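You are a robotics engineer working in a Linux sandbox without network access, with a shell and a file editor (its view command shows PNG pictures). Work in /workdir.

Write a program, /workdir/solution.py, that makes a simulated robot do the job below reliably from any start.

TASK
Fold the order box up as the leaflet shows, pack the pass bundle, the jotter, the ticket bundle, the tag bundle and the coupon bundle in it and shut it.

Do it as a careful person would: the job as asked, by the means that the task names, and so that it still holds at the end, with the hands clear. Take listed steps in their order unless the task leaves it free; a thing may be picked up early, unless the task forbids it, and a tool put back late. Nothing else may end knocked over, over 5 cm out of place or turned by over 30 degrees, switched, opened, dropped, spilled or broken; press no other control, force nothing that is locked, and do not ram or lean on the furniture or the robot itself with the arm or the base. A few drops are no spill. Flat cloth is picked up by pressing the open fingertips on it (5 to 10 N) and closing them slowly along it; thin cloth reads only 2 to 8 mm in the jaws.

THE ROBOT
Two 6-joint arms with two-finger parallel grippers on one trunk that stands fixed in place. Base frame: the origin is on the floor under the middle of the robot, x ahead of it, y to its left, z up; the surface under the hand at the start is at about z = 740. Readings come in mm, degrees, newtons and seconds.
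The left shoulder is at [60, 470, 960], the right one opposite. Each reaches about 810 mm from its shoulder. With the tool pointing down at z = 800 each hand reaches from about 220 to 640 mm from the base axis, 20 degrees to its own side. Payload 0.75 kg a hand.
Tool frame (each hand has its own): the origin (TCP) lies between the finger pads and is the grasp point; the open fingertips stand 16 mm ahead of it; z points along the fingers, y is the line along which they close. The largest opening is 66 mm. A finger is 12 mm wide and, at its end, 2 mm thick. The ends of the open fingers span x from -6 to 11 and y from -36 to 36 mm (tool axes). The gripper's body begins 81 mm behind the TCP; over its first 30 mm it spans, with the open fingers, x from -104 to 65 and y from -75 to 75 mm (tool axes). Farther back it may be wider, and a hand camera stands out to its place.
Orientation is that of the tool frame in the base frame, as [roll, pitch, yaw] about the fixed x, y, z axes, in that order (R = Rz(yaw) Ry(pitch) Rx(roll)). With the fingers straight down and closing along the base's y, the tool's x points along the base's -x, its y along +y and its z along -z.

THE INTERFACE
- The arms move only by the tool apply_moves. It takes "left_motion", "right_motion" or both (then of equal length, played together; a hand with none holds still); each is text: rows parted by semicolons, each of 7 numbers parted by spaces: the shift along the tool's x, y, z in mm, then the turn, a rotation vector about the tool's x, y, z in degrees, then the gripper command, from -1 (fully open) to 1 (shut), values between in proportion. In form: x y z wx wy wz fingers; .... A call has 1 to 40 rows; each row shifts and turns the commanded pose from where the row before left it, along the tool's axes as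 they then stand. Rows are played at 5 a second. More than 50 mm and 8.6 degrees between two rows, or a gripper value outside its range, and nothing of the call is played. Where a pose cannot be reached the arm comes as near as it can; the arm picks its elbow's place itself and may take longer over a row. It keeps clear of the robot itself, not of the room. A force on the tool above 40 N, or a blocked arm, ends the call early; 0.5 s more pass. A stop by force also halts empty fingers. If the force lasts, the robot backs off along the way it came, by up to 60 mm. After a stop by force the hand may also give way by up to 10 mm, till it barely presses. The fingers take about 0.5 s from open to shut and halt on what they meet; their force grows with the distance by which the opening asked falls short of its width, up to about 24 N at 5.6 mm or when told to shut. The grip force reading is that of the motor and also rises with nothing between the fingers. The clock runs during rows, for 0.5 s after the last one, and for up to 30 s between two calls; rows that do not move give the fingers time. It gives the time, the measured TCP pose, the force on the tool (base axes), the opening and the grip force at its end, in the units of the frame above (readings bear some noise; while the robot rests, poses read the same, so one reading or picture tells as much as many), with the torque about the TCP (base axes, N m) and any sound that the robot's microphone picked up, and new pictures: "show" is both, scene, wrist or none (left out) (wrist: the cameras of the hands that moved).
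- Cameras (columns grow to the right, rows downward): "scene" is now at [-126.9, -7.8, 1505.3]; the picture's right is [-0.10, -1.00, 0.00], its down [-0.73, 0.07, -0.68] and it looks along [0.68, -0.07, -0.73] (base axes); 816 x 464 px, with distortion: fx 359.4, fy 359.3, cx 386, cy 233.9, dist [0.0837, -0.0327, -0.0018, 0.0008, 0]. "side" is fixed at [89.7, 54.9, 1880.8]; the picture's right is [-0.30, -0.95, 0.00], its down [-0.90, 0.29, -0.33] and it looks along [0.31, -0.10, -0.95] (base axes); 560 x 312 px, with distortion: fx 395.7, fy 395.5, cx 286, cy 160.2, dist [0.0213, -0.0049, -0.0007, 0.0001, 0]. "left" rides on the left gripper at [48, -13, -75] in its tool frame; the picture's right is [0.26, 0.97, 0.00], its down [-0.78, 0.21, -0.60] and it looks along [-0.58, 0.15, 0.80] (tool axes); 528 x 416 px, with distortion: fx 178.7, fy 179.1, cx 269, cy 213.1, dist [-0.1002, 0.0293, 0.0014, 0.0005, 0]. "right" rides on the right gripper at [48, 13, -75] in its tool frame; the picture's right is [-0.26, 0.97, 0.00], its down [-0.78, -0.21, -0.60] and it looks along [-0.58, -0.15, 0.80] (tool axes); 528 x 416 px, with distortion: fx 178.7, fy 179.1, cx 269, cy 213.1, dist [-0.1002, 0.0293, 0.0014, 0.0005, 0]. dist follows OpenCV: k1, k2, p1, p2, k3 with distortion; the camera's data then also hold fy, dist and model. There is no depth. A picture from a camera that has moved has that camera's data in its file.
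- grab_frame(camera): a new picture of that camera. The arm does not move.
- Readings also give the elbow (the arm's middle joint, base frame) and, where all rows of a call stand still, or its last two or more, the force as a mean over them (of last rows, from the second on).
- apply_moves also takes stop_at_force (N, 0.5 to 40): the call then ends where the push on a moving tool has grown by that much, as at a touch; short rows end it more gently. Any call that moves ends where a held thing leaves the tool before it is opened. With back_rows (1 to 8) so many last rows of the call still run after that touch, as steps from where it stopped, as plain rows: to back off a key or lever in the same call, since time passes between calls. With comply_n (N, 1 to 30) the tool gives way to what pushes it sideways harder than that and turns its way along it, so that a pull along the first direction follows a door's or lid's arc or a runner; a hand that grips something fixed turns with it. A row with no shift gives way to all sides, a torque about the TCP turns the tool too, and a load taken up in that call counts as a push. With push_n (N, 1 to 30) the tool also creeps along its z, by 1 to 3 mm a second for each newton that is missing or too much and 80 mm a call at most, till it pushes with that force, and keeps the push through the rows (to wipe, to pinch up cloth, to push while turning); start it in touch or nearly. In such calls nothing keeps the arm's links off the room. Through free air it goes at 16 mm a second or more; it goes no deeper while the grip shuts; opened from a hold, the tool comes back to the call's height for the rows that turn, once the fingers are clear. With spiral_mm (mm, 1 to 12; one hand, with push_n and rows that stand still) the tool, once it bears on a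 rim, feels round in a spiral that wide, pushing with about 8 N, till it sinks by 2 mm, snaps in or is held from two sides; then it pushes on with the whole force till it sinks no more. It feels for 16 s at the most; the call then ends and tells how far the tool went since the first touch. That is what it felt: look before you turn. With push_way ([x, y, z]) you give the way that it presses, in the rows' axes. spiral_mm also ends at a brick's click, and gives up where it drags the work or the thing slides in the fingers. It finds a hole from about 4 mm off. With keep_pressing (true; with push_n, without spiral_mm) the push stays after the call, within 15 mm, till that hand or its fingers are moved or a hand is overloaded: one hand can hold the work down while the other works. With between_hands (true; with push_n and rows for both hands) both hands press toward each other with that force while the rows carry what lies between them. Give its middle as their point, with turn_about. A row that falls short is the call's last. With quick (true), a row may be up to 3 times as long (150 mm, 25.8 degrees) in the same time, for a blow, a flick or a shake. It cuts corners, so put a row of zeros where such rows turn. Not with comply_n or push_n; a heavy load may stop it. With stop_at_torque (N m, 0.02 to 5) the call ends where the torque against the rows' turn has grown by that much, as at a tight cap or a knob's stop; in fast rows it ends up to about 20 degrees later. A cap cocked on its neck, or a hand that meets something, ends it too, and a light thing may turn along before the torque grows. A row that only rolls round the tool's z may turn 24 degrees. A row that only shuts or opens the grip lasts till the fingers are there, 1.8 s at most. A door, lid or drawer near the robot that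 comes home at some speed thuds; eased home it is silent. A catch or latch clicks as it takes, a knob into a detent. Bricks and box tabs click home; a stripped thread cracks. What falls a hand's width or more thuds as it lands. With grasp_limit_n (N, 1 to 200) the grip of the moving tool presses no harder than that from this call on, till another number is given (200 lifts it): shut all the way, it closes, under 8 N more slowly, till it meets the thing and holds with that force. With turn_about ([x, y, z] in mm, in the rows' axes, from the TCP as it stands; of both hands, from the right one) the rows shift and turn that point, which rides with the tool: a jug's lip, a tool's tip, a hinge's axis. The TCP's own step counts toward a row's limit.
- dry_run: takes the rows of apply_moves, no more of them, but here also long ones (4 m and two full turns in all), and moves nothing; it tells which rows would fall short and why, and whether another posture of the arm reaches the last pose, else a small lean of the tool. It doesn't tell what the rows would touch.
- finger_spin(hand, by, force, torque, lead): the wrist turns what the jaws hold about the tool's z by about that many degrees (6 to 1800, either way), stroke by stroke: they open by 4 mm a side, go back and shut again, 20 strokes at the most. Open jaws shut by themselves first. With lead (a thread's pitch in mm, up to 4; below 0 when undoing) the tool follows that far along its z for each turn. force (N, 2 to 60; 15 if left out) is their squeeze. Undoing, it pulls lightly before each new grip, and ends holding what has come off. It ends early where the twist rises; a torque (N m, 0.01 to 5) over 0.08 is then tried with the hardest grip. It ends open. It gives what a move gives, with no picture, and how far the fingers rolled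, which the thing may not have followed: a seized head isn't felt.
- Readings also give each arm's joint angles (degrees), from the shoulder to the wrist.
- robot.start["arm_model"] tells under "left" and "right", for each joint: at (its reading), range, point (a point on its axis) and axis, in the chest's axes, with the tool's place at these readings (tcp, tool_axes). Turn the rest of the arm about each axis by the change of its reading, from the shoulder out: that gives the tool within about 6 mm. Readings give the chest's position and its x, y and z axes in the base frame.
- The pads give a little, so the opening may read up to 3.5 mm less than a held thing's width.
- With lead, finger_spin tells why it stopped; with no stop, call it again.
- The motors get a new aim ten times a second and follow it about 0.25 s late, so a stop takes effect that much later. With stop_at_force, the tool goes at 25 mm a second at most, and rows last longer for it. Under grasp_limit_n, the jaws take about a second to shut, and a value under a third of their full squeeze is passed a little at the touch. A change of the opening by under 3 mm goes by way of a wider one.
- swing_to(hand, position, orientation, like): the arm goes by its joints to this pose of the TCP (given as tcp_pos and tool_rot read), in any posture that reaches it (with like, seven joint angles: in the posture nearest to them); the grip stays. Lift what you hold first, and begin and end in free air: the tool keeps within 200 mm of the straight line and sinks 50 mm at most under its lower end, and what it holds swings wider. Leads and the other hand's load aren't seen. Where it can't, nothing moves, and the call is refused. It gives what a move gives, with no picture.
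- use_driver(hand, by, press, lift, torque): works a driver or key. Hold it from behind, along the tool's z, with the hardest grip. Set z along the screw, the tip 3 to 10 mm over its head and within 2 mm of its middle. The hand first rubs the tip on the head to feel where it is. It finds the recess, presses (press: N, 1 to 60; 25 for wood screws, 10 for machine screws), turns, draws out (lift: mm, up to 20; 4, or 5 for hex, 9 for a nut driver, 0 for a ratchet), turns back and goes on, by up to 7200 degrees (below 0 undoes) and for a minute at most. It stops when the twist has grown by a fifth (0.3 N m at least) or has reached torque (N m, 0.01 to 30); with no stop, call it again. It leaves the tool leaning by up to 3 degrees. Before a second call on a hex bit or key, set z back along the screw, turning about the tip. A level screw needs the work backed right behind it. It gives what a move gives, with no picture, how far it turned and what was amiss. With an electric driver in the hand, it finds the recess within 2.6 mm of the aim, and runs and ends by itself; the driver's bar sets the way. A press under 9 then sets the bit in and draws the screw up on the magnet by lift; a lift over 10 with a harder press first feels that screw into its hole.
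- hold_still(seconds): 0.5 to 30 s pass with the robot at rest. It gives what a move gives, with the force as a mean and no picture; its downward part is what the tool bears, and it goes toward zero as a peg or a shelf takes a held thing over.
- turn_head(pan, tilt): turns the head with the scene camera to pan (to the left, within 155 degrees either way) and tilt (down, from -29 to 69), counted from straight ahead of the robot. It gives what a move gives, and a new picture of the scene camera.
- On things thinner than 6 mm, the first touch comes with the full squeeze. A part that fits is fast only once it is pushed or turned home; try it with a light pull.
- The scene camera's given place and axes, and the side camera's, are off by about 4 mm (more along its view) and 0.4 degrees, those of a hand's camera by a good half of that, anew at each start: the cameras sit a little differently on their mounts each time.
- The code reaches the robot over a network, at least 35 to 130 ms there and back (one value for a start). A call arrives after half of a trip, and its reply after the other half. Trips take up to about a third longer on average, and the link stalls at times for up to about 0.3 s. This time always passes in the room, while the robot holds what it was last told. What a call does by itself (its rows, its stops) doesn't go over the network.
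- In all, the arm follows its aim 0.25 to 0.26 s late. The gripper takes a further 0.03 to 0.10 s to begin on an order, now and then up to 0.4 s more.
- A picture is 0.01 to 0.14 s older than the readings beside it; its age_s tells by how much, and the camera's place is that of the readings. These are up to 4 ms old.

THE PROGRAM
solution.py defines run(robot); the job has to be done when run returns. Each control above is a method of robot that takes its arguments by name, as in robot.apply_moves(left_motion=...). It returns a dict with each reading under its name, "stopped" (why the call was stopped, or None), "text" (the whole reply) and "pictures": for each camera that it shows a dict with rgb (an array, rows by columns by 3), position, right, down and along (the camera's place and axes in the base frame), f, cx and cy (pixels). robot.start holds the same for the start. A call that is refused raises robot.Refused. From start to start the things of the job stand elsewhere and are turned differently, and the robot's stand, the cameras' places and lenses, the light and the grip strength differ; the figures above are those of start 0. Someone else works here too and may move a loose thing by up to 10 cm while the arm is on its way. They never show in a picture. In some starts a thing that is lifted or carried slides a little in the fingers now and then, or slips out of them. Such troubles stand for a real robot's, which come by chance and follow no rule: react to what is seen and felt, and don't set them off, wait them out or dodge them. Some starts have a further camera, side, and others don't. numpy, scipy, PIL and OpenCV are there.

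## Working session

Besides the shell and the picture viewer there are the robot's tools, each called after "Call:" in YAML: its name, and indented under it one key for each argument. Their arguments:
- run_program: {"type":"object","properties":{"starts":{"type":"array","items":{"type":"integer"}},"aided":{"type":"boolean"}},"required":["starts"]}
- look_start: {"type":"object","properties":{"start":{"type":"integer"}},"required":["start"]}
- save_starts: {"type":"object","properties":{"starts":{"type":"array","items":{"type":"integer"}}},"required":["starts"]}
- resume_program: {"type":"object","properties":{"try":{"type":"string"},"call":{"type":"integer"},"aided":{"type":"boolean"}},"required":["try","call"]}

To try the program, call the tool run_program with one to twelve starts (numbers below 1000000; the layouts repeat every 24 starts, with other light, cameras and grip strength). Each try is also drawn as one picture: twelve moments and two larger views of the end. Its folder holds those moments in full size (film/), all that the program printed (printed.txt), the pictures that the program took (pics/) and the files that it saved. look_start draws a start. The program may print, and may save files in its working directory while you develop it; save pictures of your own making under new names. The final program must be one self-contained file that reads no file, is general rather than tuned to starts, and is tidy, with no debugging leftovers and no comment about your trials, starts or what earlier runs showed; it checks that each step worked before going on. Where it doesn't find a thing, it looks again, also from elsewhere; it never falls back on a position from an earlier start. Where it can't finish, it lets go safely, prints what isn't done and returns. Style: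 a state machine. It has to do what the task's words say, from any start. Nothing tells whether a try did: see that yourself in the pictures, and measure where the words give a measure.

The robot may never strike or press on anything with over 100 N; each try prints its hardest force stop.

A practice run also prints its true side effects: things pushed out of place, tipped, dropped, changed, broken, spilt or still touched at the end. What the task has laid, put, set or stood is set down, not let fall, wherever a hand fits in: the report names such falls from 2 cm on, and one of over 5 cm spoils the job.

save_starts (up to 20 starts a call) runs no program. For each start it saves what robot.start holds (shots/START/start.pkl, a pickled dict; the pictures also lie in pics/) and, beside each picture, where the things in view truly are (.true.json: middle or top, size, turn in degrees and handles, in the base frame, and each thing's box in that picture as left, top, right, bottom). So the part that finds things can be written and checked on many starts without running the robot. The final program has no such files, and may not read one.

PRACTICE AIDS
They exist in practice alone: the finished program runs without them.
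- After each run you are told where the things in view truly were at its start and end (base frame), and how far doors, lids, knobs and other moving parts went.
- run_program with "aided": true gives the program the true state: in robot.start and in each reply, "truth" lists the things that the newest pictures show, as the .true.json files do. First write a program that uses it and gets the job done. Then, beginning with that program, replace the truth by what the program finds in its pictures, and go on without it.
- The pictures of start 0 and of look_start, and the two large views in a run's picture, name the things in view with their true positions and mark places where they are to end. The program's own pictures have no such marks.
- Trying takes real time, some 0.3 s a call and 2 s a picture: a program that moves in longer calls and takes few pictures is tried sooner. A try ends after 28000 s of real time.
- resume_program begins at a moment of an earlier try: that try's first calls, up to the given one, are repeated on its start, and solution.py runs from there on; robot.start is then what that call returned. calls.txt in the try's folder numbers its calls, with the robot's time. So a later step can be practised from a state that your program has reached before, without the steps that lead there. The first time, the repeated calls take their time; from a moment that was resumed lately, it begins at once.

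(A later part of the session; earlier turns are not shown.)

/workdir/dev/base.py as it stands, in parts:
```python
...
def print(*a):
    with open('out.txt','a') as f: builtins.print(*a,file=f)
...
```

Call:
run_program:
  starts: [70,71,72,73,74,75,76,77,78,79,80,81]

```text
start 70: the program ran to its end; ended at 997 s after 505 calls; force stops 0; side effects: none; picture: runs/079_start70/film.png
truly, at the start (base frame, mm): order box middle [408.0, -107.0, 741.0], turned 170.0 degrees; pass bundle middle [343.0, 255.0, 748.0], turned -105.0 degrees; order box inside top [408.0, -109.0, 743.0], turned 170.0 degrees; jotter middle [501.0, 178.0, 748.0], turned 111.0 degrees; ticket bundle middle [614.0, -530.0, 748.0], turned 40.0 degrees; tag bundle middle [299.0, -540.0, 748.0], turned 2.0 degrees; coupon bundle middle [676.0, -382.0, 748.0], turned -51.0 degrees; order box right front ear middle [307.0, 29.0, 741.0], turned to -0.0 degrees (shut 90.0, open 0.0); order box front wall middle [428.0, 9.0, 741.0], turned to -0.0 degrees (shut 90.0, open 0.0); order box wall top middle [432.0, 37.0, 741.0], turned to -0.0 degrees (shut 90.0, open 0.0); order box lid middle [369.0, -333.0, 741.0], turned to 0.0 degrees (shut 90.0, open 0.0); order box inner wall middle [437.0, 65.0, 741.0], turned to -0.0 degrees (shut 90.0, open 0.0); order box right lid wing middle [258.0, -317.0, 741.0], turned to 0.0 degrees (shut 90.0, open 0.0); order box right side middle [287.0, -86.0, 741.0], turned to 0.0 degrees (shut 90.0, open 0.0); order box lid flap middle [351.0, -439.0, 741.0], turned to 0.0 degrees (shut 90.0, open 0.0); order box back wall middle [388.0, -222.0, 741.0], turned to -0.0 degrees (shut 90.0, open 0.0)
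truly, at the end (base frame, mm): order box middle [413.0, 11.0, 741.0], turned -175.0 degrees; pass bundle middle [450.0, 30.0, 751.0], turned -84.0 degrees; order box inside top [413.0, 9.0, 743.0], turned -175.0 degrees; jotter middle [450.0, 32.0, 767.0], turned 96.0 degrees; ticket bundle middle [368.0, 28.0, 751.0], turned 96.0 degrees; tag bundle middle [367.0, 25.0, 767.0], turned -85.0 degrees; coupon bundle middle [417.0, -50.0, 751.0], turned 5.0 degrees; small scale tare button middle [414.0, 765.0, 889.0], slid to -0.0 (shut 0.0, open 2.0); order box wall top middle [404.0, 99.0, 792.0], turned to 94.9 degrees (shut 90.0, open 0.0); order box front wall middle [404.0, 103.0, 767.0], turned to 89.5 degrees (shut 90.0, open 0.0); order box right back ear middle [353.0, -83.0, 767.0], turned to 89.5 degrees (shut 90.0, open 0.0); order box right front ear middle [337.0, 93.0, 767.0], turned to 89.6 degrees (shut 90.0, open 0.0); order box inner wall middle [405.0, 95.0, 767.0], turned to 84.3 degrees (shut 90.0, open 0.0); order box lid flap middle [405.0, 91.0, 765.0], turned to 85.2 degrees (shut 90.0, open 0.0); order box back wall middle [422.0, -81.0, 767.0], turned to 87.6 degrees (shut 90.0, open 0.0); order box left front ear middle [471.0, 105.0, 767.0], turned to 89.6 degrees (shut 90.0, open 0.0)
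truly, parts that move: order box right front ear turns from 90 (shut) to 0 (open) degrees: -0 at the start, -66.1 to 144.9 on the way, 89.6 at the end; order box front wall turns from 90 (shut) to 0 (open) degrees: -0 at the start, -0.2 to 90.6 on the way, 89.5 at the end; order box wall top turns from 90 (shut) to 0 (open) degrees: -0 at the start, -0 to 122.4 on the way, 94.9 at the end; order box lid turns from 90 (shut) to 0 (open) degrees: 0 at the start, -1.4 to 94.5 on the way, 94.5 at the end; order box inner wall turns from 90 (shut) to 0 (open) degrees: -0 at the start, -0 to 108.4 on the way, 84.3 at the end; order box right lid wing turns from 90 (shut) to 0 (open) degrees: 0 at the start, 0 to 159.5 on the way, 89.6 at the end; order box right side turns from 90 (shut) to 0 (open) degrees: 0 at the start, 0 to 157.3 on the way, 89.8 at the end; order box lid flap turns from 90 (shut) to 0 (open) degrees: 0 at the start, 0 to 110.1 on the way, 85.2 at the end

start 71: the program ran to its end; ended at 1193 s after 606 calls; force stops 2, the hardest at 40 N; side effects: none; picture: runs/079_start71/film.png
truly, at the start (base frame, mm): order box middle [365.0, 129.0, 741.0], turned -180.0 degrees; pass bundle middle [520.0, 348.0, 748.0], turned -137.0 degrees; order box inside top [365.0, 127.0, 743.0], turned -180.0 degrees; jotter middle [336.0, 457.0, 748.0], turned -167.0 degrees; ticket bundle middle [298.0, -346.0, 748.0], turned -32.0 degrees; tag bundle middle [451.0, -383.0, 748.0], turned -69.0 degrees; coupon bundle middle [568.0, -299.0, 748.0], turned -61.0 degrees; order box lid middle [365.0, -101.0, 741.0], turned to 0.0 degrees (shut 90.0, open 0.0); order box lid flap middle [365.0, -208.0, 741.0], turned to 0.0 degrees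 (shut 90.0, open 0.0); order box left lid wing middle [477.0, -104.0, 741.0], turned to 0.0 degrees (shut 90.0, open 0.0); order box right lid wing middle [253.0, -104.0, 741.0], turned to 0.0 degrees (shut 90.0, open 0.0); order box back wall middle [365.0, 11.0, 741.0], turned to -0.0 degrees (shut 90.0, open 0.0); order box left back ear middle [487.0, 12.0, 741.0], turned to 0.0 degrees (shut 90.0, open 0.0); order box right back ear middle [243.0, 12.0, 741.0], turned to 0.0 degrees (shut 90.0, open 0.0); order box right side middle [242.0, 128.0, 741.0], turned to 0.0 degrees (shut 90.0, open 0.0); order box front wall middle [364.0, 246.0, 741.0], turned to -0.0 degrees (shut 90.0, open 0.0)
truly, at the end (base frame, mm): order box middle [410.0, 11.0, 741.0], turned -174.0 degrees; pass bundle middle [449.0, 33.0, 751.0], turned 95.0 degrees; order box inside top [410.0, 9.0, 743.0], turned -174.0 degrees; jotter middle [445.0, 31.0, 767.0], turned 96.0 degrees; ticket bundle middle [364.0, 24.0, 751.0], turned -85.0 degrees; tag bundle middle [364.0, 24.0, 767.0], turned -84.0 degrees; coupon bundle middle [410.0, -50.0, 751.0], turned 7.0 degrees; order box wall top middle [401.0, 99.0, 792.0], turned to 94.8 degrees (shut 90.0, open 0.0); order box front wall middle [401.0, 102.0, 767.0], turned to 89.5 degrees (shut 90.0, open 0.0); order box right front ear middle [334.0, 92.0, 767.0], turned to 89.6 degrees (shut 90.0, open 0.0); order box inner wall middle [401.0, 96.0, 767.0], turned to 85.0 degrees (shut 90.0, open 0.0); order box lid flap middle [402.0, 91.0, 765.0], turned to 84.5 degrees (shut 90.0, open 0.0); order box left front ear middle [468.0, 106.0, 767.0], turned to 89.6 degrees (shut 90.0, open 0.0); order box right back ear middle [351.0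, -84.0, 767.0], turned to 89.5 degrees (shut 90.0, open 0.0); order box back wall middle [419.0, -81.0, 767.0], turned to 87.7 degrees (shut 90.0, open 0.0)
truly, parts that move: order box lid turns from 90 (shut) to 0 (open) degrees: 0 at the start, -1.6 to 94.5 on the way, 94.5 at the end; order box lid flap turns from 90 (shut) to 0 (open) degrees: 0 at the start, 0 to 105.7 on the way, 84.5 at the end; order box left lid wing turns from 90 (shut) to 0 (open) degrees: 0 at the start, 0 to 165 on the way, 97 at the end; order box right lid wing turns from 90 (shut) to 0 (open) degrees: 0 at the start, 0 to 164.7 on the way, 89.1 at the end; order box back wall turns from 90 (shut) to 0 (open) degrees: -0 at the start, -0.5 to 90.5 on the way, 87.7 at the end; order box left back ear turns from 90 (shut) to 0 (open) degrees: 0 at the start, -31.6 to 144.5 on the way, 85.4 at the end; order box right back ear turns from 90 (shut) to 0 (open) degrees: 0 at the start, -51.2 to 140.4 on the way, 89.5 at the end; order box right side turns from 90 (shut) to 0 (open) degrees: 0 at the start, 0 to 152.7 on the way, 89.7 at the end

start 72: the program ran to its end; ended at 1094 s after 551 calls; force stops 1, the hardest at 40 N; side effects: none; picture: runs/079_start72/film.png
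truly, at the start (base frame, mm): order box middle [429.0, -9.0, 741.0], turned -164.0 degrees; pass bundle middle [344.0, 384.0, 748.0], turned 69.0 degrees; order box inside top [430.0, -11.0, 743.0], turned -164.0 degrees; jotter middle [547.0, 389.0, 748.0], turned 61.0 degrees; ticket bundle middle [256.0, -279.0, 748.0], turned 95.0 degrees; tag bundle middle [353.0, -396.0, 748.0], turned -115.0 degrees; coupon bundle middle [571.0, -435.0, 748.0], turned -55.0 degrees; order box right front ear middle [279.0, 70.0, 741.0], turned to -0.0 degrees (shut 90.0, open 0.0); order box front wall middle [397.0, 103.0, 741.0], turned to -0.0 degrees (shut 90.0, open 0.0); order box wall top middle [389.0, 131.0, 741.0], turned to -0.0 degrees (shut 90.0, open 0.0); order box inner wall middle [381.0, 158.0, 741.0], turned to -0.0 degrees (shut 90.0, open 0.0); order box right back ear middle [344.0, -155.0, 741.0], turned to 0.0 degrees (shut 90.0, open 0.0); order box right side middle [312.0, -43.0, 741.0], turned to 0.0 degrees (shut 90.0, open 0.0); order box right lid wing middle [386.0, -264.0, 741.0], turned to 0.0 degrees (shut 90.0, open 0.0); order box back wall middle [462.0, -122.0, 741.0], turned to -0.0 degrees (shut 90.0, open 0.0); order box lid middle [493.0, -230.0, 741.0], turned to 0.0 degrees (shut 90.0, open 0.0)
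truly, at the end (base frame, mm): order box middle [404.0, 5.0, 741.0], turned -173.0 degrees; pass bundle middle [444.0, 24.0, 751.0], turned -82.0 degrees; order box inside top [405.0, 3.0, 743.0], turned -173.0 degrees; jotter middle [438.0, 25.0, 767.0], turned -84.0 degrees; ticket bundle middle [360.0, 18.0, 751.0], turned -83.0 degrees; tag bundle middle [357.0, 22.0, 767.0], turned 98.0 degrees; coupon bundle middle [409.0, -56.0, 751.0], turned -173.0 degrees; order box wall top middle [394.0, 93.0, 792.0], turned to 94.9 degrees (shut 90.0, open 0.0); order box front wall middle [394.0, 96.0, 767.0], turned to 89.5 degrees (shut 90.0, open 0.0); order box right front ear middle [327.0, 85.0, 767.0], turned to 89.6 degrees (shut 90.0, open 0.0); order box right back ear middle [347.0, -91.0, 767.0], turned to 89.5 degrees (shut 90.0, open 0.0); order box inner wall middle [395.0, 89.0, 767.0], turned to 84.3 degrees (shut 90.0, open 0.0); order box lid flap middle [395.0, 85.0, 765.0], turned to 85.2 degrees (shut 90.0, open 0.0); order box left front ear middle [461.0, 101.0, 767.0], turned to 89.6 degrees (shut 90.0, open 0.0); order box back wall middle [415.0, -87.0, 767.0], turned to 87.7 degrees (shut 90.0, open 0.0)
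truly, parts that move: order box right front ear turns from 90 (shut) to 0 (open) degrees: -0 at the start, -63.7 to 146.2 on the way, 89.6 at the end; order box front wall turns from 90 (shut) to 0 (open) degrees: -0 at the start, -0.2 to 90.6 on the way, 89.5 at the end; order box wall top turns from 90 (shut) to 0 (open) degrees: -0 at the start, -0 to 126.7 on the way, 94.9 at the end; order box inner wall turns from 90 (shut) to 0 (open) degrees: -0 at the start, -0.3 to 109.1 on the way, 84.3 at the end; order box right back ear turns from 90 (shut) to 0 (open) degrees: 0 at the start, -71.4 to 140.2 on the way, 89.5 at the end; order box right side turns from 90 (shut) to 0 (open) degrees: 0 at the start, 0 to 158.7 on the way, 89.8 at the end; order box right lid wing turns from 90 (shut) to 0 (open) degrees: 0 at the start, 0 to 163.4 on the way, 89.4 at the end; order box back wall turns from 90 (shut) to 0 (open) degrees: -0 at the start, -0.1 to 90.5 on the way, 87.7 at the end

start 73: the program ran to its end; ended at 1012 s after 499 calls; force stops 0; side effects: none; picture: runs/079_start73/film.png
truly, at the start (base frame, mm): order box middle [375.0, 85.0, 741.0], turned -171.0 degrees; pass bundle middle [401.0, 463.0, 748.0], turned 96.0 degrees; order box inside top [375.0, 83.0, 743.0], turned -171.0 degrees; jotter middle [558.0, 455.0, 748.0], turned -122.0 degrees; ticket bundle middle [535.0, -418.0, 748.0], turned 163.0 degrees; tag bundle middle [618.0, -243.0, 748.0], turned -178.0 degrees; coupon bundle middle [412.0, -341.0, 748.0], turned -166.0 degrees; order box right back ear middle [273.0, -50.0, 741.0], turned to 0.0 degrees (shut 90.0, open 0.0); order box back wall middle [393.0, -31.0, 741.0], turned to -0.0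 degrees (shut 90.0, open 0.0); order box right lid wing middle [301.0, -163.0, 741.0], turned to 0.0 degrees (shut 90.0, open 0.0); order box lid middle [411.0, -142.0, 741.0], turned to 0.0 degrees (shut 90.0, open 0.0); order box right side middle [254.0, 65.0, 741.0], turned to 0.0 degrees (shut 90.0, open 0.0); order box lid flap middle [428.0, -248.0, 741.0], turned to 0.0 degrees (shut 90.0, open 0.0); order box left lid wing middle [522.0, -127.0, 741.0], turned to 0.0 degrees (shut 90.0, open 0.0); order box left back ear middle [513.0, -11.0, 741.0], turned to 0.0 degrees (shut 90.0, open 0.0); order box front wall middle [356.0, 201.0, 741.0], turned to -0.0 degrees (shut 90.0, open 0.0)
truly, at the end (base frame, mm): order box middle [406.0, 8.0, 741.0], turned -175.0 degrees; pass bundle middle [441.0, 27.0, 751.0], turned -85.0 degrees; order box inside top [406.0, 7.0, 743.0], turned -175.0 degrees; jotter middle [442.0, 29.0, 767.0], turned 97.0 degrees; ticket bundle middle [360.0, 23.0, 751.0], turned 93.0 degrees; tag bundle middle [360.0, 28.0, 767.0], turned -85.0 degrees; coupon bundle middle [407.0, -52.0, 751.0], turned -175.0 degrees; order box wall top middle [397.0, 96.0, 792.0], turned to 93.3 degrees (shut 90.0, open 0.0); order box front wall middle [397.0, 100.0, 767.0], turned to 89.5 degrees (shut 90.0, open 0.0); order box right front ear middle [330.0, 90.0, 767.0], turned to 89.6 degrees (shut 90.0, open 0.0); order box inner wall middle [398.0, 93.0, 767.0], turned to 85.9 degrees (shut 90.0, open 0.0); order box right back ear middle [346.0, -86.0, 767.0], turned to 89.5 degrees (shut 90.0, open 0.0); order box lid flap middle [398.0, 88.0, 765.0], turned to 85.2 degrees (shut 90.0, open 0.0); order box left front ear middle [465.0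, 103.0, 767.0], turned to 89.6 degrees (shut 90.0, open 0.0); order box back wall middle [414.0, -84.0, 767.0], turned to 87.7 degrees (shut 90.0, open 0.0)
truly, parts that move: order box right back ear turns from 90 (shut) to 0 (open) degrees: 0 at the start, -53.9 to 138 on the way, 89.5 at the end; order box back wall turns from 90 (shut) to 0 (open) degrees: -0 at the start, -1.8 to 90.5 on the way, 87.7 at the end; order box right lid wing turns from 90 (shut) to 0 (open) degrees: 0 at the start, 0 to 163.1 on the way, 90.1 at the end; order box lid turns from 90 (shut) to 0 (open) degrees: 0 at the start, -1.3 to 94.5 on the way, 94.5 at the end; order box right side turns from 90 (shut) to 0 (open) degrees: 0 at the start, 0 to 153.7 on the way, 89.6 at the end; order box lid flap turns from 90 (shut) to 0 (open) degrees: 0 at the start, 0 to 106.2 on the way, 85.2 at the end; order box left lid wing turns from 90 (shut) to 0 (open) degrees: 0 at the start, 0 to 166.9 on the way, 91.7 at the end; order box left back ear turns from 90 (shut) to 0 (open) degrees: 0 at the start, -34.2 to 145.5 on the way, 85.5 at the end

start 74: the program ran to its end; ended at 1039 s after 509 calls; force stops 0; side effects: none; picture: runs/079_start74/film.png
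truly, at the start (base frame, mm): order box middle [411.0, 80.0, 741.0], turned -172.0 degrees; pass bundle middle [373.0, 376.0, 748.0], turned -28.0 degrees; order box inside top [411.0, 78.0, 743.0], turned -172.0 degrees; jotter middle [561.0, 384.0, 748.0], turned 42.0 degrees; ticket bundle middle [626.0, -300.0, 748.0], turned -62.0 degrees; tag bundle middle [332.0, -444.0, 748.0], turned 96.0 degrees; coupon bundle middle [509.0, -386.0, 748.0], turned -136.0 degrees; order box right side middle [289.0, 63.0, 741.0], turned to 0.0 degrees (shut 90.0, open 0.0); order box right lid wing middle [332.0, -166.0, 741.0], turned to 0.0 degrees (shut 90.0, open 0.0); order box right front ear middle [274.0, 180.0, 741.0], turned to -0.0 degrees (shut 90.0, open 0.0); order box right back ear middle [306.0, -52.0, 741.0], turned to 0.0 degrees (shut 90.0, open 0.0); order box lid middle [442.0, -147.0, 741.0], turned to 0.0 degrees (shut 90.0, open 0.0); order box front wall middle [394.0, 196.0, 741.0], turned to -0.0 degrees (shut 90.0, open 0.0); order box back wall middle [427.0, -36.0, 741.0], turned to -0.0 degrees (shut 90.0, open 0.0); order box wall top middle [390.0, 225.0, 741.0], turned to -0.0 degrees (shut 90.0, open 0.0); order box lid flap middle [457.0, -254.0, 741.0], turned to 0.0 degrees (shut 90.0, open 0.0)
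truly, at the end (base frame, mm): order box middle [411.0, 12.0, 741.0], turned -173.0 degrees; pass bundle middle [449.0, 35.0, 751.0], turned -84.0 degrees; order box inside top [411.0, 10.0, 743.0], turned -173.0 degrees; jotter middle [448.0, 36.0, 767.0], turned -84.0 degrees; ticket bundle middle [364.0, 25.0, 751.0], turned -83.0 degrees; tag bundle middle [366.0, 27.0, 767.0], turned 96.0 degrees; coupon bundle middle [414.0, -48.0, 751.0], turned 7.0 degrees; order box wall top middle [400.0, 100.0, 792.0], turned to 94.9 degrees (shut 90.0, open 0.0); order box front wall middle [400.0, 103.0, 767.0], turned to 89.5 degrees (shut 90.0, open 0.0); order box right front ear middle [333.0, 91.0, 767.0], turned to 89.6 degrees (shut 90.0, open 0.0); order box inner wall middle [401.0, 96.0, 767.0], turned to 84.3 degrees (shut 90.0, open 0.0); order box right back ear middle [355.0, -84.0, 767.0], turned to 89.5 degrees (shut 90.0, open 0.0); order box lid flap middle [401.0, 92.0, 765.0], turned to 85.2 degrees (shut 90.0, open 0.0); order box left front ear middle [467.0, 108.0, 767.0], turned to 89.6 degrees (shut 90.0, open 0.0); order box back wall middle [423.0, -80.0, 767.0], turned to 87.7 degrees (shut 90.0, open 0.0)
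truly, parts that move: order box right side turns from 90 (shut) to 0 (open) degrees: 0 at the start, 0 to 150.4 on the way, 89.8 at the end; order box right lid wing turns from 90 (shut) to 0 (open) degrees: 0 at the start, 0 to 161.1 on the way, 90.3 at the end; order box right front ear turns from 90 (shut) to 0 (open) degrees: -0 at the start, -36.8 to 147.1 on the way, 89.6 at the end; order box right back ear turns from 90 (shut) to 0 (open) degrees: 0 at the start, -37.2 to 139.7 on the way, 89.5 at the end; order box lid turns from 90 (shut) to 0 (open) degrees: 0 at the start, -1.3 to 94.5 on the way, 94.5 at the end; order box front wall turns from 90 (shut) to 0 (open) degrees: -0 at the start, -0.2 to 90.7 on the way, 89.5 at the end; order box back wall turns from 90 (shut) to 0 (open) degrees: -0 at the start, -0.2 to 90.5 on the way, 87.7 at the end; order box wall top turns from 90 (shut) to 0 (open) degrees: -0 at the start, -0 to 123.9 on the way, 94.9 at the end

start 75: the program ran to its end; ended at 1051 s after 529 calls; force stops 0; side effects: none; picture: runs/079_start75/film.png
truly, at the start (base frame, mm): order box middle [467.0, 58.0, 741.0], turned 172.0 degrees; pass bundle middle [311.0, 389.0, 748.0], turned 57.0 degrees; order box inside top [467.0, 56.0, 743.0], turned 172.0 degrees; jotter middle [520.0, 360.0, 748.0], turned 168.0 degrees; ticket bundle middle [379.0, -480.0, 748.0], turned -46.0 degrees; tag bundle middle [557.0, -350.0, 748.0], turned -171.0 degrees; coupon bundle middle [546.0, -469.0, 748.0], turned -33.0 degrees; order box right side middle [346.0, 74.0, 741.0], turned to 0.0 degrees (shut 90.0, open 0.0); order box right front ear middle [362.0, 191.0, 741.0], turned to -0.0 degrees (shut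 90.0, open 0.0); order box right back ear middle [330.0, -41.0, 741.0], turned to 0.0 degrees (shut 90.0, open 0.0); order box front wall middle [483.0, 174.0, 741.0], turned to -0.0 degrees (shut 90.0, open 0.0); order box wall top middle [487.0, 202.0, 741.0], turned to -0.0 degrees (shut 90.0, open 0.0); order box back wall middle [451.0, -59.0, 741.0], turned to -0.0 degrees (shut 90.0, open 0.0); order box inner wall middle [491.0, 230.0, 741.0], turned to -0.0 degrees (shut 90.0, open 0.0); order box right lid wing middle [325.0, -158.0, 741.0], turned to 0.0 degrees (shut 90.0, open 0.0); order box lid middle [436.0, -170.0, 741.0], turned to 0.0 degrees (shut 90.0, open 0.0)
truly, at the end (base frame, mm): order box middle [416.0, 10.0, 741.0], turned -174.0 degrees; pass bundle middle [453.0, 32.0, 751.0], turned -85.0 degrees; order box inside top [416.0, 9.0, 743.0], turned -174.0 degrees; jotter middle [452.0, 37.0, 767.0], turned 96.0 degrees; ticket bundle middle [374.0, 24.0, 751.0], turned -84.0 degrees; tag bundle middle [373.0, 21.0, 767.0], turned 96.0 degrees; coupon bundle middle [423.0, -49.0, 751.0], turned -174.0 degrees; order box wall top middle [407.0, 98.0, 792.0], turned to 94.9 degrees (shut 90.0, open 0.0); order box front wall middle [407.0, 102.0, 767.0], turned to 89.5 degrees (shut 90.0, open 0.0); order box right front ear middle [340.0, 91.0, 767.0], turned to 89.6 degrees (shut 90.0, open 0.0); order box inner wall middle [407.0, 95.0, 767.0], turned to 84.3 degrees (shut 90.0, open 0.0); order box right back ear middle [358.0, -85.0, 767.0], turned to 89.5 degrees (shut 90.0, open 0.0); order box lid flap middle [408.0, 90.0, 765.0], turned to 85.2 degrees (shut 90.0, open 0.0); order box left front ear middle [474.0, 105.0, 767.0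], turned to 89.6 degrees (shut 90.0, open 0.0); order box back wall middle [426.0, -82.0, 767.0], turned to 87.7 degrees (shut 90.0, open 0.0)
truly, parts that move: order box right side turns from 90 (shut) to 0 (open) degrees: 0 at the start, 0 to 154.5 on the way, 89.8 at the end; order box right front ear turns from 90 (shut) to 0 (open) degrees: -0 at the start, -57.7 to 144.5 on the way, 89.6 at the end; order box right back ear turns from 90 (shut) to 0 (open) degrees: 0 at the start, -57.7 to 139.6 on the way, 89.5 at the end; order box front wall turns from 90 (shut) to 0 (open) degrees: -0 at the start, -0.2 to 90.6 on the way, 89.5 at the end; order box wall top turns from 90 (shut) to 0 (open) degrees: -0 at the start, -0 to 125.3 on the way, 94.9 at the end; order box back wall turns from 90 (shut) to 0 (open) degrees: -0 at the start, -1.5 to 90.5 on the way, 87.7 at the end; order box inner wall turns from 90 (shut) to 0 (open) degrees: -0 at the start, -3.3 to 109.4 on the way, 84.3 at the end; order box right lid wing turns from 90 (shut) to 0 (open) degrees: 0 at the start, 0 to 161.2 on the way, 90.5 at the end

start 76: the program ran to its end; ended at 1064 s after 533 calls; force stops 0; side effects: none; picture: runs/079_start76/film.png
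truly, at the start (base frame, mm): order box middle [473.0, -9.0, 741.0], turned 177.0 degrees; pass bundle middle [288.0, 448.0, 748.0], turned -90.0 degrees; order box inside top [473.0, -11.0, 743.0], turned 177.0 degrees; jotter middle [497.0, 366.0, 748.0], turned -81.0 degrees; ticket bundle middle [301.0, -449.0, 748.0], turned 152.0 degrees; tag bundle middle [449.0, -498.0, 748.0], turned 118.0 degrees; coupon bundle middle [287.0, -366.0, 748.0], turned 179.0 degrees; order box lid flap middle [455.0, -345.0, 741.0], turned to 0.0 degrees (shut 90.0, open 0.0); order box lid middle [461.0, -238.0, 741.0], turned to 0.0 degrees (shut 90.0, open 0.0); order box right lid wing middle [349.0, -235.0, 741.0], turned to 0.0 degrees (shut 90.0, open 0.0); order box left lid wing middle [572.0, -247.0, 741.0], turned to 0.0 degrees (shut 90.0, open 0.0); order box back wall middle [467.0, -126.0, 741.0], turned to -0.0 degrees (shut 90.0, open 0.0); order box right back ear middle [345.0, -119.0, 741.0], turned to 0.0 degrees (shut 90.0, open 0.0); order box left back ear middle [589.0, -132.0, 741.0], turned to 0.0 degrees (shut 90.0, open 0.0); order box right side middle [351.0, -2.0, 741.0], turned to 0.0 degrees (shut 90.0, open 0.0); order box right front ear middle [358.0, 115.0, 741.0], turned to -0.0 degrees (shut 90.0, open 0.0)
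truly, at the end (base frame, mm): order box middle [404.0, 15.0, 741.0], turned -174.0 degrees; pass bundle middle [440.0, 36.0, 751.0], turned 93.0 degrees; order box inside top [405.0, 13.0, 743.0], turned -174.0 degrees; jotter middle [440.0, 35.0, 767.0], turned 94.0 degrees; ticket bundle middle [359.0, 21.0, 751.0], turned 95.0 degrees; tag bundle middle [361.0, 28.0, 767.0], turned 96.0 degrees; coupon bundle middle [408.0, -45.0, 751.0], turned -173.0 degrees; order box wall top middle [395.0, 103.0, 792.0], turned to 94.8 degrees (shut 90.0, open 0.0); order box front wall middle [395.0, 106.0, 767.0], turned to 89.5 degrees (shut 90.0, open 0.0); order box right front ear middle [328.0, 96.0, 767.0], turned to 89.6 degrees (shut 90.0, open 0.0); order box inner wall middle [395.0, 99.0, 767.0], turned to 84.7 degrees (shut 90.0, open 0.0); order box lid flap middle [396.0, 94.0, 765.0], turned to 84.9 degrees (shut 90.0, open 0.0); order box left front ear middle [462.0, 110.0, 767.0], turned to 89.6 degrees (shut 90.0, open 0.0); order box right back ear middle [346.0, -80.0, 767.0], turned to 89.5 degrees (shut 90.0, open 0.0); order box back wall middle [414.0, -77.0, 767.0], turned to 87.6 degrees (shut 90.0, open 0.0)
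truly, parts that move: order box lid flap turns from 90 (shut) to 0 (open) degrees: 0 at the start, 0 to 101.8 on the way, 84.9 at the end; order box lid turns from 90 (shut) to 0 (open) degrees: 0 at the start, -1.4 to 94.5 on the way, 94.5 at the end; order box right lid wing turns from 90 (shut) to 0 (open) degrees: 0 at the start, 0 to 158.9 on the way, 89.7 at the end; order box left lid wing turns from 90 (shut) to 0 (open) degrees: 0 at the start, 0 to 160.6 on the way, 91.6 at the end; order box back wall turns from 90 (shut) to 0 (open) degrees: -0 at the start, -0.5 to 90.5 on the way, 87.6 at the end; order box right back ear turns from 90 (shut) to 0 (open) degrees: 0 at the start, -48.4 to 140.6 on the way, 89.5 at the end; order box left back ear turns from 90 (shut) to 0 (open) degrees: 0 at the start, -28.8 to 146.4 on the way, 85.5 at the end; order box right side turns from 90 (shut) to 0 (open) degrees: 0 at the start, 0 to 152.1 on the way, 89.8 at the end

start 77: the program ran to its end; ended at 1125 s after 538 calls; force stops 0; side effects: none; picture: runs/079_start77/film.png
truly, at the start (base frame, mm): order box middle [351.0, 1.0, 741.0], turned -146.0 degrees; pass bundle middle [375.0, 290.0, 748.0], turned -29.0 degrees; order box inside top [352.0, -1.0, 743.0], turned -146.0 degrees; jotter middle [501.0, 418.0, 748.0], turned -65.0 degrees; ticket bundle middle [554.0, -429.0, 748.0], turned -176.0 degrees; tag bundle middle [611.0, -322.0, 748.0], turned 127.0 degrees; coupon bundle middle [311.0, -352.0, 748.0], turned 102.0 degrees; order box right back ear middle [315.0, -164.0, 741.0], turned to 0.0 degrees (shut 90.0, open 0.0); order box right lid wing middle [387.0, -255.0, 741.0], turned to 0.0 degrees (shut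 90.0, open 0.0); order box front wall middle [286.0, 98.0, 741.0], turned to -0.0 degrees (shut 90.0, open 0.0); order box back wall middle [416.0, -97.0, 741.0], turned to -0.0 degrees (shut 90.0, open 0.0); order box wall top middle [270.0, 122.0, 741.0], turned to -0.0 degrees (shut 90.0, open 0.0); order box lid middle [478.0, -190.0, 741.0], turned to 0.0 degrees (shut 90.0, open 0.0); order box left front ear middle [388.0, 166.0, 741.0], turned to -0.0 degrees (shut 90.0, open 0.0); order box inner wall middle [255.0, 146.0, 741.0], turned to -0.0 degrees (shut 90.0, open 0.0); order box left side middle [453.0, 68.0, 741.0], turned to 0.0 degrees (shut 90.0, open 0.0)
truly, at the end (base frame, mm): order box middle [411.0, 10.0, 741.0], turned -174.0 degrees; pass bundle middle [448.0, 31.0, 751.0], turned -84.0 degrees; order box inside top [411.0, 8.0, 743.0], turned -174.0 degrees; jotter middle [449.0, 35.0, 767.0], turned 97.0 degrees; ticket bundle middle [366.0, 23.0, 751.0], turned 97.0 degrees; tag bundle middle [364.0, 23.0, 767.0], turned -83.0 degrees; coupon bundle middle [412.0, -53.0, 751.0], turned -174.0 degrees; order box wall top middle [401.0, 98.0, 792.0], turned to 94.9 degrees (shut 90.0, open 0.0); order box front wall middle [401.0, 101.0, 767.0], turned to 89.5 degrees (shut 90.0, open 0.0); order box right front ear middle [334.0, 90.0, 767.0], turned to 89.6 degrees (shut 90.0, open 0.0); order box inner wall middle [402.0, 94.0, 767.0], turned to 84.3 degrees (shut 90.0, open 0.0); order box lid flap middle [402.0, 89.0, 765.0], turned to 85.2 degrees (shut 90.0, open 0.0); order box right back ear middle [352.0, -86.0, 767.0], turned to 89.5 degrees (shut 90.0, open 0.0); order box left front ear middle [468.0, 105.0, 767.0], turned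 to 89.6 degrees (shut 90.0, open 0.0); order box back wall middle [420.0, -83.0, 767.0], turned to 87.7 degrees (shut 90.0, open 0.0)
truly, parts that move: order box right back ear turns from 90 (shut) to 0 (open) degrees: 0 at the start, -64.4 to 137.4 on the way, 89.5 at the end; order box right lid wing turns from 90 (shut) to 0 (open) degrees: 0 at the start, 0 to 160.4 on the way, 89.7 at the end; order box front wall turns from 90 (shut) to 0 (open) degrees: -0 at the start, -0.2 to 90.6 on the way, 89.5 at the end; order box back wall turns from 90 (shut) to 0 (open) degrees: -0 at the start, -0.3 to 90.5 on the way, 87.7 at the end; order box wall top turns from 90 (shut) to 0 (open) degrees: -0 at the start, -0 to 120.1 on the way, 94.9 at the end; order box lid turns from 90 (shut) to 0 (open) degrees: 0 at the start, -1.7 to 94.5 on the way, 94.5 at the end; order box left front ear turns from 90 (shut) to 0 (open) degrees: -0 at the start, -72.9 to 143.2 on the way, 89.6 at the end; order box inner wall turns from 90 (shut) to 0 (open) degrees: -0 at the start, -0 to 109.1 on the way, 84.3 at the end

start 78: the program ran to its end; ended at 981 s after 521 calls; force stops 0; side effects: none; picture: runs/079_start78/film.png
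truly, at the start (base frame, mm): order box middle [417.0, 192.0, 741.0], turned 154.0 degrees; pass bundle middle [350.0, 456.0, 748.0], turned 51.0 degrees; order box inside top [417.0, 190.0, 743.0], turned 154.0 degrees; jotter middle [517.0, 429.0, 748.0], turned 168.0 degrees; ticket bundle middle [469.0, -415.0, 748.0], turned -30.0 degrees; tag bundle middle [267.0, -333.0, 748.0], turned -48.0 degrees; coupon bundle middle [407.0, -212.0, 748.0], turned 78.0 degrees; order box lid flap middle [267.0, -110.0, 741.0], turned to 0.0 degrees (shut 90.0, open 0.0); order box right side middle [308.0, 246.0, 741.0], turned to 0.0 degrees (shut 90.0, open 0.0); order box lid middle [315.0, -13.0, 741.0], turned to 0.0 degrees (shut 90.0, open 0.0); order box back wall middle [365.0, 87.0, 741.0], turned to -0.0 degrees (shut 90.0, open 0.0); order box right back ear middle [256.0, 142.0, 741.0], turned to 0.0 degrees (shut 90.0, open 0.0); order box front wall middle [470.0, 297.0, 741.0], turned to -0.0 degrees (shut 90.0, open 0.0); order box right lid wing middle [214.0, 33.0, 741.0], turned to 0.0 degrees (shut 90.0, open 0.0); order box right front ear middle [360.0, 351.0, 741.0], turned to -0.0 degrees (shut 90.0, open 0.0); order box left lid wing middle [414.0, -66.0, 741.0], turned to 0.0 degrees (shut 90.0, open 0.0)
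truly, at the end (base frame, mm): order box middle [416.0, 11.0, 741.0], turned -174.0 degrees; pass bundle middle [453.0, 33.0, 751.0], turned -83.0 degrees; order box inside top [416.0, 9.0, 743.0], turned -174.0 degrees; jotter middle [453.0, 34.0, 767.0], turned 96.0 degrees; ticket bundle middle [371.0, 26.0, 751.0], turned -84.0 degrees; tag bundle middle [371.0, 25.0, 767.0], turned -84.0 degrees; coupon bundle middle [419.0, -50.0, 751.0], turned 5.0 degrees; order box wall top middle [407.0, 99.0, 792.0], turned to 94.8 degrees (shut 90.0, open 0.0); order box front wall middle [407.0, 102.0, 767.0], turned to 89.5 degrees (shut 90.0, open 0.0); order box right front ear middle [340.0, 92.0, 767.0], turned to 89.6 degrees (shut 90.0, open 0.0); order box inner wall middle [407.0, 95.0, 767.0], turned to 84.5 degrees (shut 90.0, open 0.0); order box right back ear middle [357.0, -84.0, 767.0], turned to 89.5 degrees (shut 90.0, open 0.0); order box lid flap middle [408.0, 91.0, 765.0], turned to 85.1 degrees (shut 90.0, open 0.0); order box left front ear middle [474.0, 106.0, 767.0], turned to 89.6 degrees (shut 90.0, open 0.0); order box back wall middle [426.0, -81.0, 767.0], turned to 87.7 degrees (shut 90.0, open 0.0)
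truly, parts that move: order box lid flap turns from 90 (shut) to 0 (open) degrees: 0 at the start, 0 to 104.8 on the way, 85.1 at the end; order box right side turns from 90 (shut) to 0 (open) degrees: 0 at the start, 0 to 158.2 on the way, 89.8 at the end; order box lid turns from 90 (shut) to 0 (open) degrees: 0 at the start, -0.2 to 94.4 on the way, 94.4 at the end; order box back wall turns from 90 (shut) to 0 (open) degrees: -0 at the start, -1.7 to 90.5 on the way, 87.7 at the end; order box right back ear turns from 90 (shut) to 0 (open) degrees: 0 at the start, -68.7 to 137.8 on the way, 89.5 at the end; order box front wall turns from 90 (shut) to 0 (open) degrees: -0 at the start, -0.2 to 90.6 on the way, 89.5 at the end; order box right lid wing turns from 90 (shut) to 0 (open) degrees: 0 at the start, 0 to 160.9 on the way, 90.4 at the end; order box right front ear turns from 90 (shut) to 0 (open) degrees: -0 at the start, -68.8 to 146.2 on the way, 89.6 at the end

start 79: the program ran to its end; ended at 1155 s after 603 calls; force stops 0; side effects: none; picture: runs/079_start79/film.png
truly, at the start (base frame, mm): order box middle [388.0, 69.0, 741.0], turned -161.0 degrees; pass bundle middle [326.0, 441.0, 748.0], turned -39.0 degrees; order box inside top [389.0, 67.0, 743.0], turned -161.0 degrees; jotter middle [283.0, 308.0, 748.0], turned 119.0 degrees; ticket bundle middle [255.0, -315.0, 748.0], turned -77.0 degrees; tag bundle middle [542.0, -436.0, 748.0], turned -45.0 degrees; coupon bundle middle [386.0, -413.0, 748.0], turned -86.0 degrees; order box right lid wing middle [357.0, -188.0, 741.0], turned to 0.0 degrees (shut 90.0, open 0.0); order box lid middle [462.0, -148.0, 741.0], turned to 0.0 degrees (shut 90.0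, open 0.0); order box right back ear middle [310.0, -81.0, 741.0], turned to 0.0 degrees (shut 90.0, open 0.0); order box lid flap middle [497.0, -250.0, 741.0], turned to 0.0 degrees (shut 90.0, open 0.0); order box back wall middle [426.0, -42.0, 741.0], turned to -0.0 degrees (shut 90.0, open 0.0); order box front wall middle [350.0, 180.0, 741.0], turned to -0.0 degrees (shut 90.0, open 0.0); order box wall top middle [341.0, 207.0, 741.0], turned to -0.0 degrees (shut 90.0, open 0.0); order box right front ear middle [235.0, 141.0, 741.0], turned to -0.0 degrees (shut 90.0, open 0.0); order box left lid wing middle [569.0, -115.0, 741.0], turned to 0.0 degrees (shut 90.0, open 0.0)
truly, at the end (base frame, mm): order box middle [413.0, 10.0, 741.0], turned -173.0 degrees; pass bundle middle [450.0, 33.0, 751.0], turned -84.0 degrees; order box inside top [414.0, 8.0, 743.0], turned -173.0 degrees; jotter middle [450.0, 31.0, 767.0], turned 98.0 degrees; ticket bundle middle [369.0, 23.0, 751.0], turned -83.0 degrees; tag bundle middle [368.0, 28.0, 767.0], turned -81.0 degrees; coupon bundle middle [416.0, -52.0, 751.0], turned 7.0 degrees; order box wall top middle [403.0, 98.0, 792.0], turned to 94.9 degrees (shut 90.0, open 0.0); order box front wall middle [403.0, 101.0, 767.0], turned to 89.5 degrees (shut 90.0, open 0.0); order box right front ear middle [337.0, 90.0, 767.0], turned to 89.6 degrees (shut 90.0, open 0.0); order box inner wall middle [404.0, 94.0, 767.0], turned to 84.3 degrees (shut 90.0, open 0.0); order box right back ear middle [356.0, -86.0, 767.0], turned to 89.5 degrees (shut 90.0, open 0.0); order box lid flap middle [404.0, 90.0, 765.0], turned to 85.3 degrees (shut 90.0, open 0.0); order box left front ear middle [470.0, 105.0,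 767.0], turned to 89.6 degrees (shut 90.0, open 0.0); order box back wall middle [424.0, -82.0, 767.0], turned to 87.7 degrees (shut 90.0, open 0.0)
truly, parts that move: order box right lid wing turns from 90 (shut) to 0 (open) degrees: 0 at the start, 0 to 164.5 on the way, 90.9 at the end; order box lid turns from 90 (shut) to 0 (open) degrees: 0 at the start, -1.3 to 94.4 on the way, 94.4 at the end; order box right back ear turns from 90 (shut) to 0 (open) degrees: 0 at the start, -64.4 to 139.1 on the way, 89.5 at the end; order box lid flap turns from 90 (shut) to 0 (open) degrees: 0 at the start, 0 to 106.4 on the way, 85.3 at the end; order box back wall turns from 90 (shut) to 0 (open) degrees: -0 at the start, -0.2 to 90.5 on the way, 87.7 at the end; order box front wall turns from 90 (shut) to 0 (open) degrees: -0 at the start, -0.2 to 90.7 on the way, 89.5 at the end; order box wall top turns from 90 (shut) to 0 (open) degrees: -0 at the start, -0 to 126 on the way, 94.9 at the end; order box right front ear turns from 90 (shut) to 0 (open) degrees: -0 at the start, -61.2 to 143.9 on the way, 89.6 at the end

start 80: the program ran to its end; ended at 1068 s after 518 calls; force stops 0; side effects: none; picture: runs/079_start80/film.png
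truly, at the start (base frame, mm): order box middle [322.0, -22.0, 741.0], turned -177.0 degrees; pass bundle middle [349.0, 387.0, 748.0], turned -53.0 degrees; order box inside top [322.0, -24.0, 743.0], turned -177.0 degrees; jotter middle [377.0, 275.0, 748.0], turned -89.0 degrees; ticket bundle middle [681.0, -368.0, 748.0], turned -26.0 degrees; tag bundle middle [305.0, -474.0, 748.0], turned 176.0 degrees; coupon bundle middle [548.0, -436.0, 748.0], turned 103.0 degrees; order box front wall middle [316.0, 95.0, 741.0], turned to -0.0 degrees (shut 90.0, open 0.0); order box wall top middle [314.0, 124.0, 741.0], turned to -0.0 degrees (shut 90.0, open 0.0); order box inner wall middle [313.0, 152.0, 741.0], turned to -0.0 degrees (shut 90.0, open 0.0); order box left front ear middle [438.0, 102.0, 741.0], turned to -0.0 degrees (shut 90.0, open 0.0); order box left side middle [444.0, -16.0, 741.0], turned to 0.0 degrees (shut 90.0, open 0.0); order box right front ear middle [194.0, 89.0, 741.0], turned to -0.0 degrees (shut 90.0, open 0.0); order box lid middle [335.0, -251.0, 741.0], turned to 0.0 degrees (shut 90.0, open 0.0); order box right side middle [200.0, -29.0, 741.0], turned to -0.0 degrees (shut 90.0, open 0.0); order box lid flap middle [340.0, -358.0, 741.0], turned to 0.0 degrees (shut 90.0, open 0.0)
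truly, at the end (base frame, mm): order box middle [398.0, 7.0, 741.0], turned -175.0 degrees; pass bundle middle [436.0, 29.0, 751.0], turned -84.0 degrees; order box inside top [398.0, 6.0, 743.0], turned -175.0 degrees; jotter middle [437.0, 27.0, 767.0], turned -88.0 degrees; ticket bundle middle [354.0, 22.0, 751.0], turned -85.0 degrees; tag bundle middle [353.0, 24.0, 767.0], turned 95.0 degrees; coupon bundle middle [401.0, -53.0, 751.0], turned 4.0 degrees; order box wall top middle [390.0, 95.0, 792.0], turned to 94.8 degrees (shut 90.0, open 0.0); order box front wall middle [389.0, 99.0, 767.0], turned to 89.5 degrees (shut 90.0, open 0.0); order box right front ear middle [323.0, 89.0, 767.0], turned to 89.6 degrees (shut 90.0, open 0.0); order box right back ear middle [339.0, -87.0, 767.0], turned to 89.5 degrees (shut 90.0, open 0.0); order box inner wall middle [390.0, 92.0, 767.0], turned to 84.3 degrees (shut 90.0, open 0.0); order box lid flap middle [390.0, 87.0, 765.0], turned to 85.2 degrees (shut 90.0, open 0.0); order box left front ear middle [457.0, 102.0, 767.0], turned to 89.6 degrees (shut 90.0, open 0.0); order box back wall middle [407.0, -85.0, 767.0], turned to 87.7 degrees (shut 90.0, open 0.0)
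truly, parts that move: order box front wall turns from 90 (shut) to 0 (open) degrees: -0 at the start, -0.2 to 90.6 on the way, 89.5 at the end; order box wall top turns from 90 (shut) to 0 (open) degrees: -0 at the start, -0 to 116.9 on the way, 94.8 at the end; order box inner wall turns from 90 (shut) to 0 (open) degrees: -0 at the start, -0 to 109.3 on the way, 84.3 at the end; order box left front ear turns from 90 (shut) to 0 (open) degrees: -0 at the start, -29.3 to 143.2 on the way, 89.6 at the end; order box left side turns from 90 (shut) to 0 (open) degrees: 0 at the start, 0 to 147.2 on the way, 89.9 at the end; order box right front ear turns from 90 (shut) to 0 (open) degrees: -0 at the start, -64.6 to 147.9 on the way, 89.6 at the end; order box lid turns from 90 (shut) to 0 (open) degrees: 0 at the start, -1.5 to 94.5 on the way, 94.5 at the end; order box right side turns from 90 (shut) to 0 (open) degrees: -0 at the start, -0 to 157.5 on the way, 89.8 at the end

start 81: the program ran to its end; ended at 1089 s after 567 calls; force stops 0; side effects: none; picture: runs/079_start81/film.png
truly, at the start (base frame, mm): order box middle [379.0, 79.0, 741.0], turned -161.0 degrees; pass bundle middle [345.0, 397.0, 748.0], turned 38.0 degrees; order box inside top [380.0, 78.0, 743.0], turned -161.0 degrees; jotter middle [472.0, 413.0, 748.0], turned 24.0 degrees; ticket bundle middle [321.0, -290.0, 748.0], turned 169.0 degrees; tag bundle middle [460.0, -398.0, 748.0], turned 91.0 degrees; coupon bundle middle [645.0, -343.0, 748.0], turned 11.0 degrees; order box front wall middle [341.0, 190.0, 741.0], turned to -0.0 degrees (shut 90.0, open 0.0); order box wall top middle [331.0, 217.0, 741.0], turned to -0.0 degrees (shut 90.0,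 open 0.0); order box inner wall middle [322.0, 244.0, 741.0], turned to -0.0 degrees (shut 90.0, open 0.0); order box left front ear middle [456.0, 230.0, 741.0], turned to -0.0 degrees (shut 90.0, open 0.0); order box left side middle [495.0, 119.0, 741.0], turned to 0.0 degrees (shut 90.0, open 0.0); order box right lid wing middle [350.0, -177.0, 741.0], turned to 0.0 degrees (shut 90.0, open 0.0); order box right front ear middle [226.0, 150.0, 741.0], turned to -0.0 degrees (shut 90.0, open 0.0); order box right back ear middle [303.0, -71.0, 741.0], turned to 0.0 degrees (shut 90.0, open 0.0); order box right side middle [264.0, 39.0, 741.0], turned to 0.0 degrees (shut 90.0, open 0.0)
truly, at the end (base frame, mm): order box middle [411.0, 5.0, 741.0], turned -174.0 degrees; pass bundle middle [450.0, 28.0, 751.0], turned -85.0 degrees; order box inside top [412.0, 4.0, 743.0], turned -174.0 degrees; jotter middle [449.0, 30.0, 767.0], turned -86.0 degrees; ticket bundle middle [368.0, 19.0, 751.0], turned 98.0 degrees; tag bundle middle [365.0, 24.0, 767.0], turned -87.0 degrees; coupon bundle middle [416.0, -54.0, 751.0], turned 6.0 degrees; order box wall top middle [403.0, 93.0, 792.0], turned to 94.9 degrees (shut 90.0, open 0.0); order box right back ear middle [353.0, -90.0, 767.0], turned to 89.5 degrees (shut 90.0, open 0.0); order box front wall middle [402.0, 97.0, 767.0], turned to 89.5 degrees (shut 90.0, open 0.0); order box right front ear middle [336.0, 86.0, 767.0], turned to 89.6 degrees (shut 90.0, open 0.0); order box inner wall middle [403.0, 90.0, 767.0], turned to 84.3 degrees (shut 90.0, open 0.0); order box back wall middle [421.0, -87.0, 767.0], turned to 87.7 degrees (shut 90.0, open 0.0); order box lid flap middle [403.0, 85.0, 765.0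], turned to 85.3 degrees (shut 90.0, open 0.0); order box left front ear middle [470.0, 100.0, 767.0], turned to 89.6 degrees (shut 90.0, open 0.0)
truly, parts that move: order box front wall turns from 90 (shut) to 0 (open) degrees: -0 at the start, -0.2 to 90.6 on the way, 89.5 at the end; order box wall top turns from 90 (shut) to 0 (open) degrees: -0 at the start, -0 to 121.6 on the way, 94.9 at the end; order box inner wall turns from 90 (shut) to 0 (open) degrees: -0 at the start, -0.5 to 109.4 on the way, 84.3 at the end; order box left front ear turns from 90 (shut) to 0 (open) degrees: -0 at the start, -27.9 to 146.1 on the way, 89.6 at the end; order box left side turns from 90 (shut) to 0 (open) degrees: 0 at the start, 0 to 146.8 on the way, 89.8 at the end; order box right lid wing turns from 90 (shut) to 0 (open) degrees: 0 at the start, 0 to 162.7 on the way, 89.6 at the end; order box right front ear turns from 90 (shut) to 0 (open) degrees: -0 at the start, -63.6 to 145.9 on the way, 89.6 at the end; order box right back ear turns from 90 (shut) to 0 (open) degrees: 0 at the start, -66 to 138.7 on the way, 89.5 at the end
```

View /workdir/runs/079_start71/film.png

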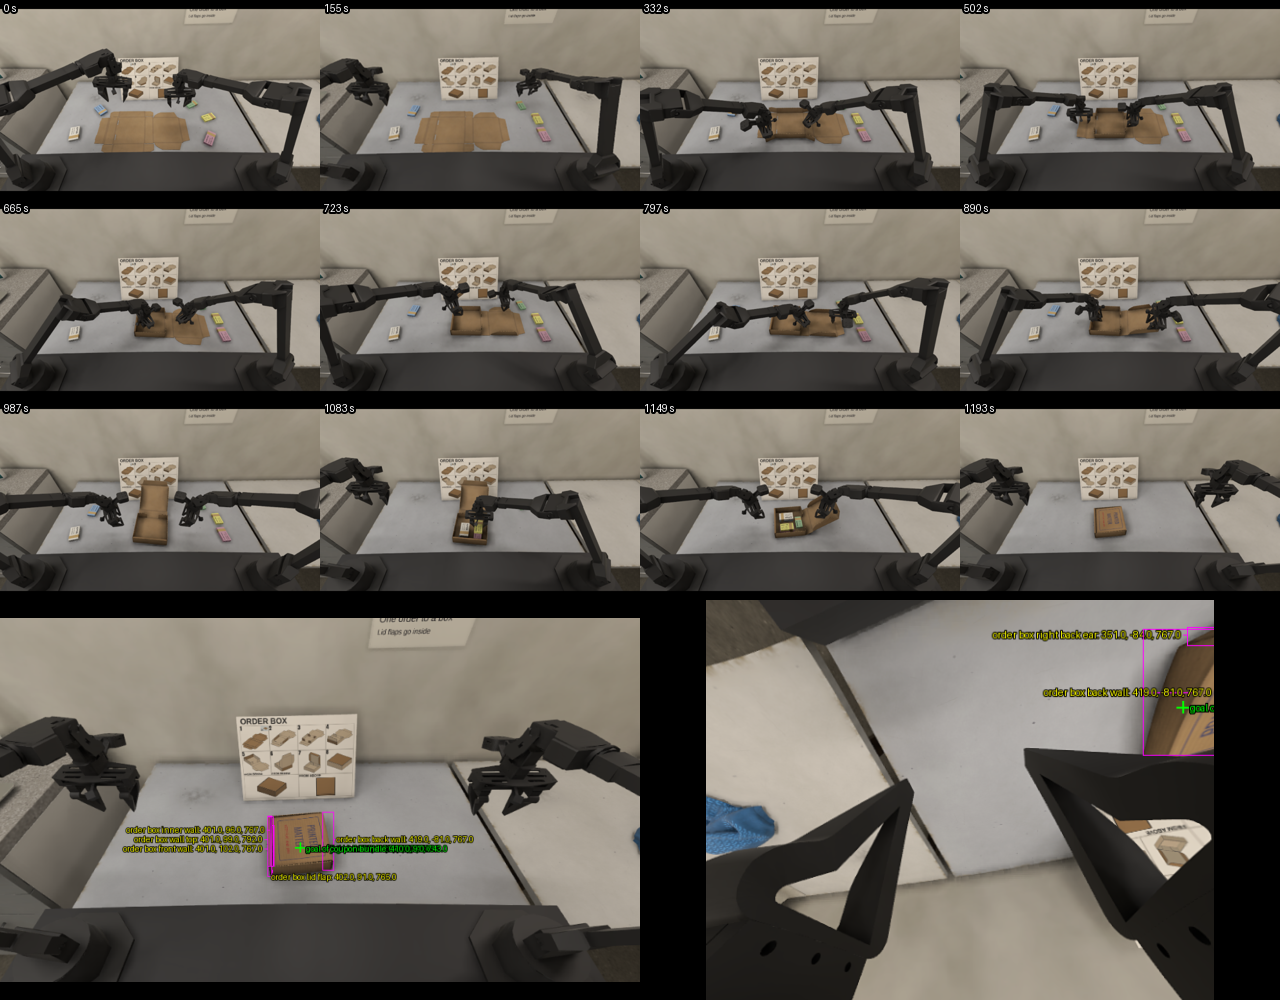

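```bash
cd /workdir; for s in 70 71 72 73 74 75 76 77 78 79 80 81; do echo -n "$s: "; cat runs/079_start$s/printed.txt | head -5; echo; done; grep -n -i "stop\|thud" runs/079_start71/calls.txt runs/079_start72/calls.txt | cut -c1-250; head -5 runs/079_start71/calls.txt | cut -c1-250
```

```text
70: 
71: 
72: 
73: 
74: 
75: 
76: 
77: 
78: 
79: 
80: 
81: 
1 1.6 s swing_to
2 3.1 s swing_to
3 4.4 s apply_moves
4 4.5 s grab_frame
5 7.9 s apply_moves
```

```bash
cd /workdir && python3 - <<'EOF'
import cv2,glob,numpy as np
ims=[cv2.imread(sorted(glob.glob('runs/079_start%d/film/*.png'%s))[-1]) for s in (71,74,78)]
print([i.shape for i in ims])
out=[cv2.resize(i[110:250,290:470],None,fx=5,fy=5,interpolation=cv2.INTER_CUBIC) for i in ims[:2]]
cv2.imwrite('pics/m.png',np.hstack(out))
EOF
```

```text
[(400, 640, 3), (400, 640, 3), (400, 640, 3)]
```

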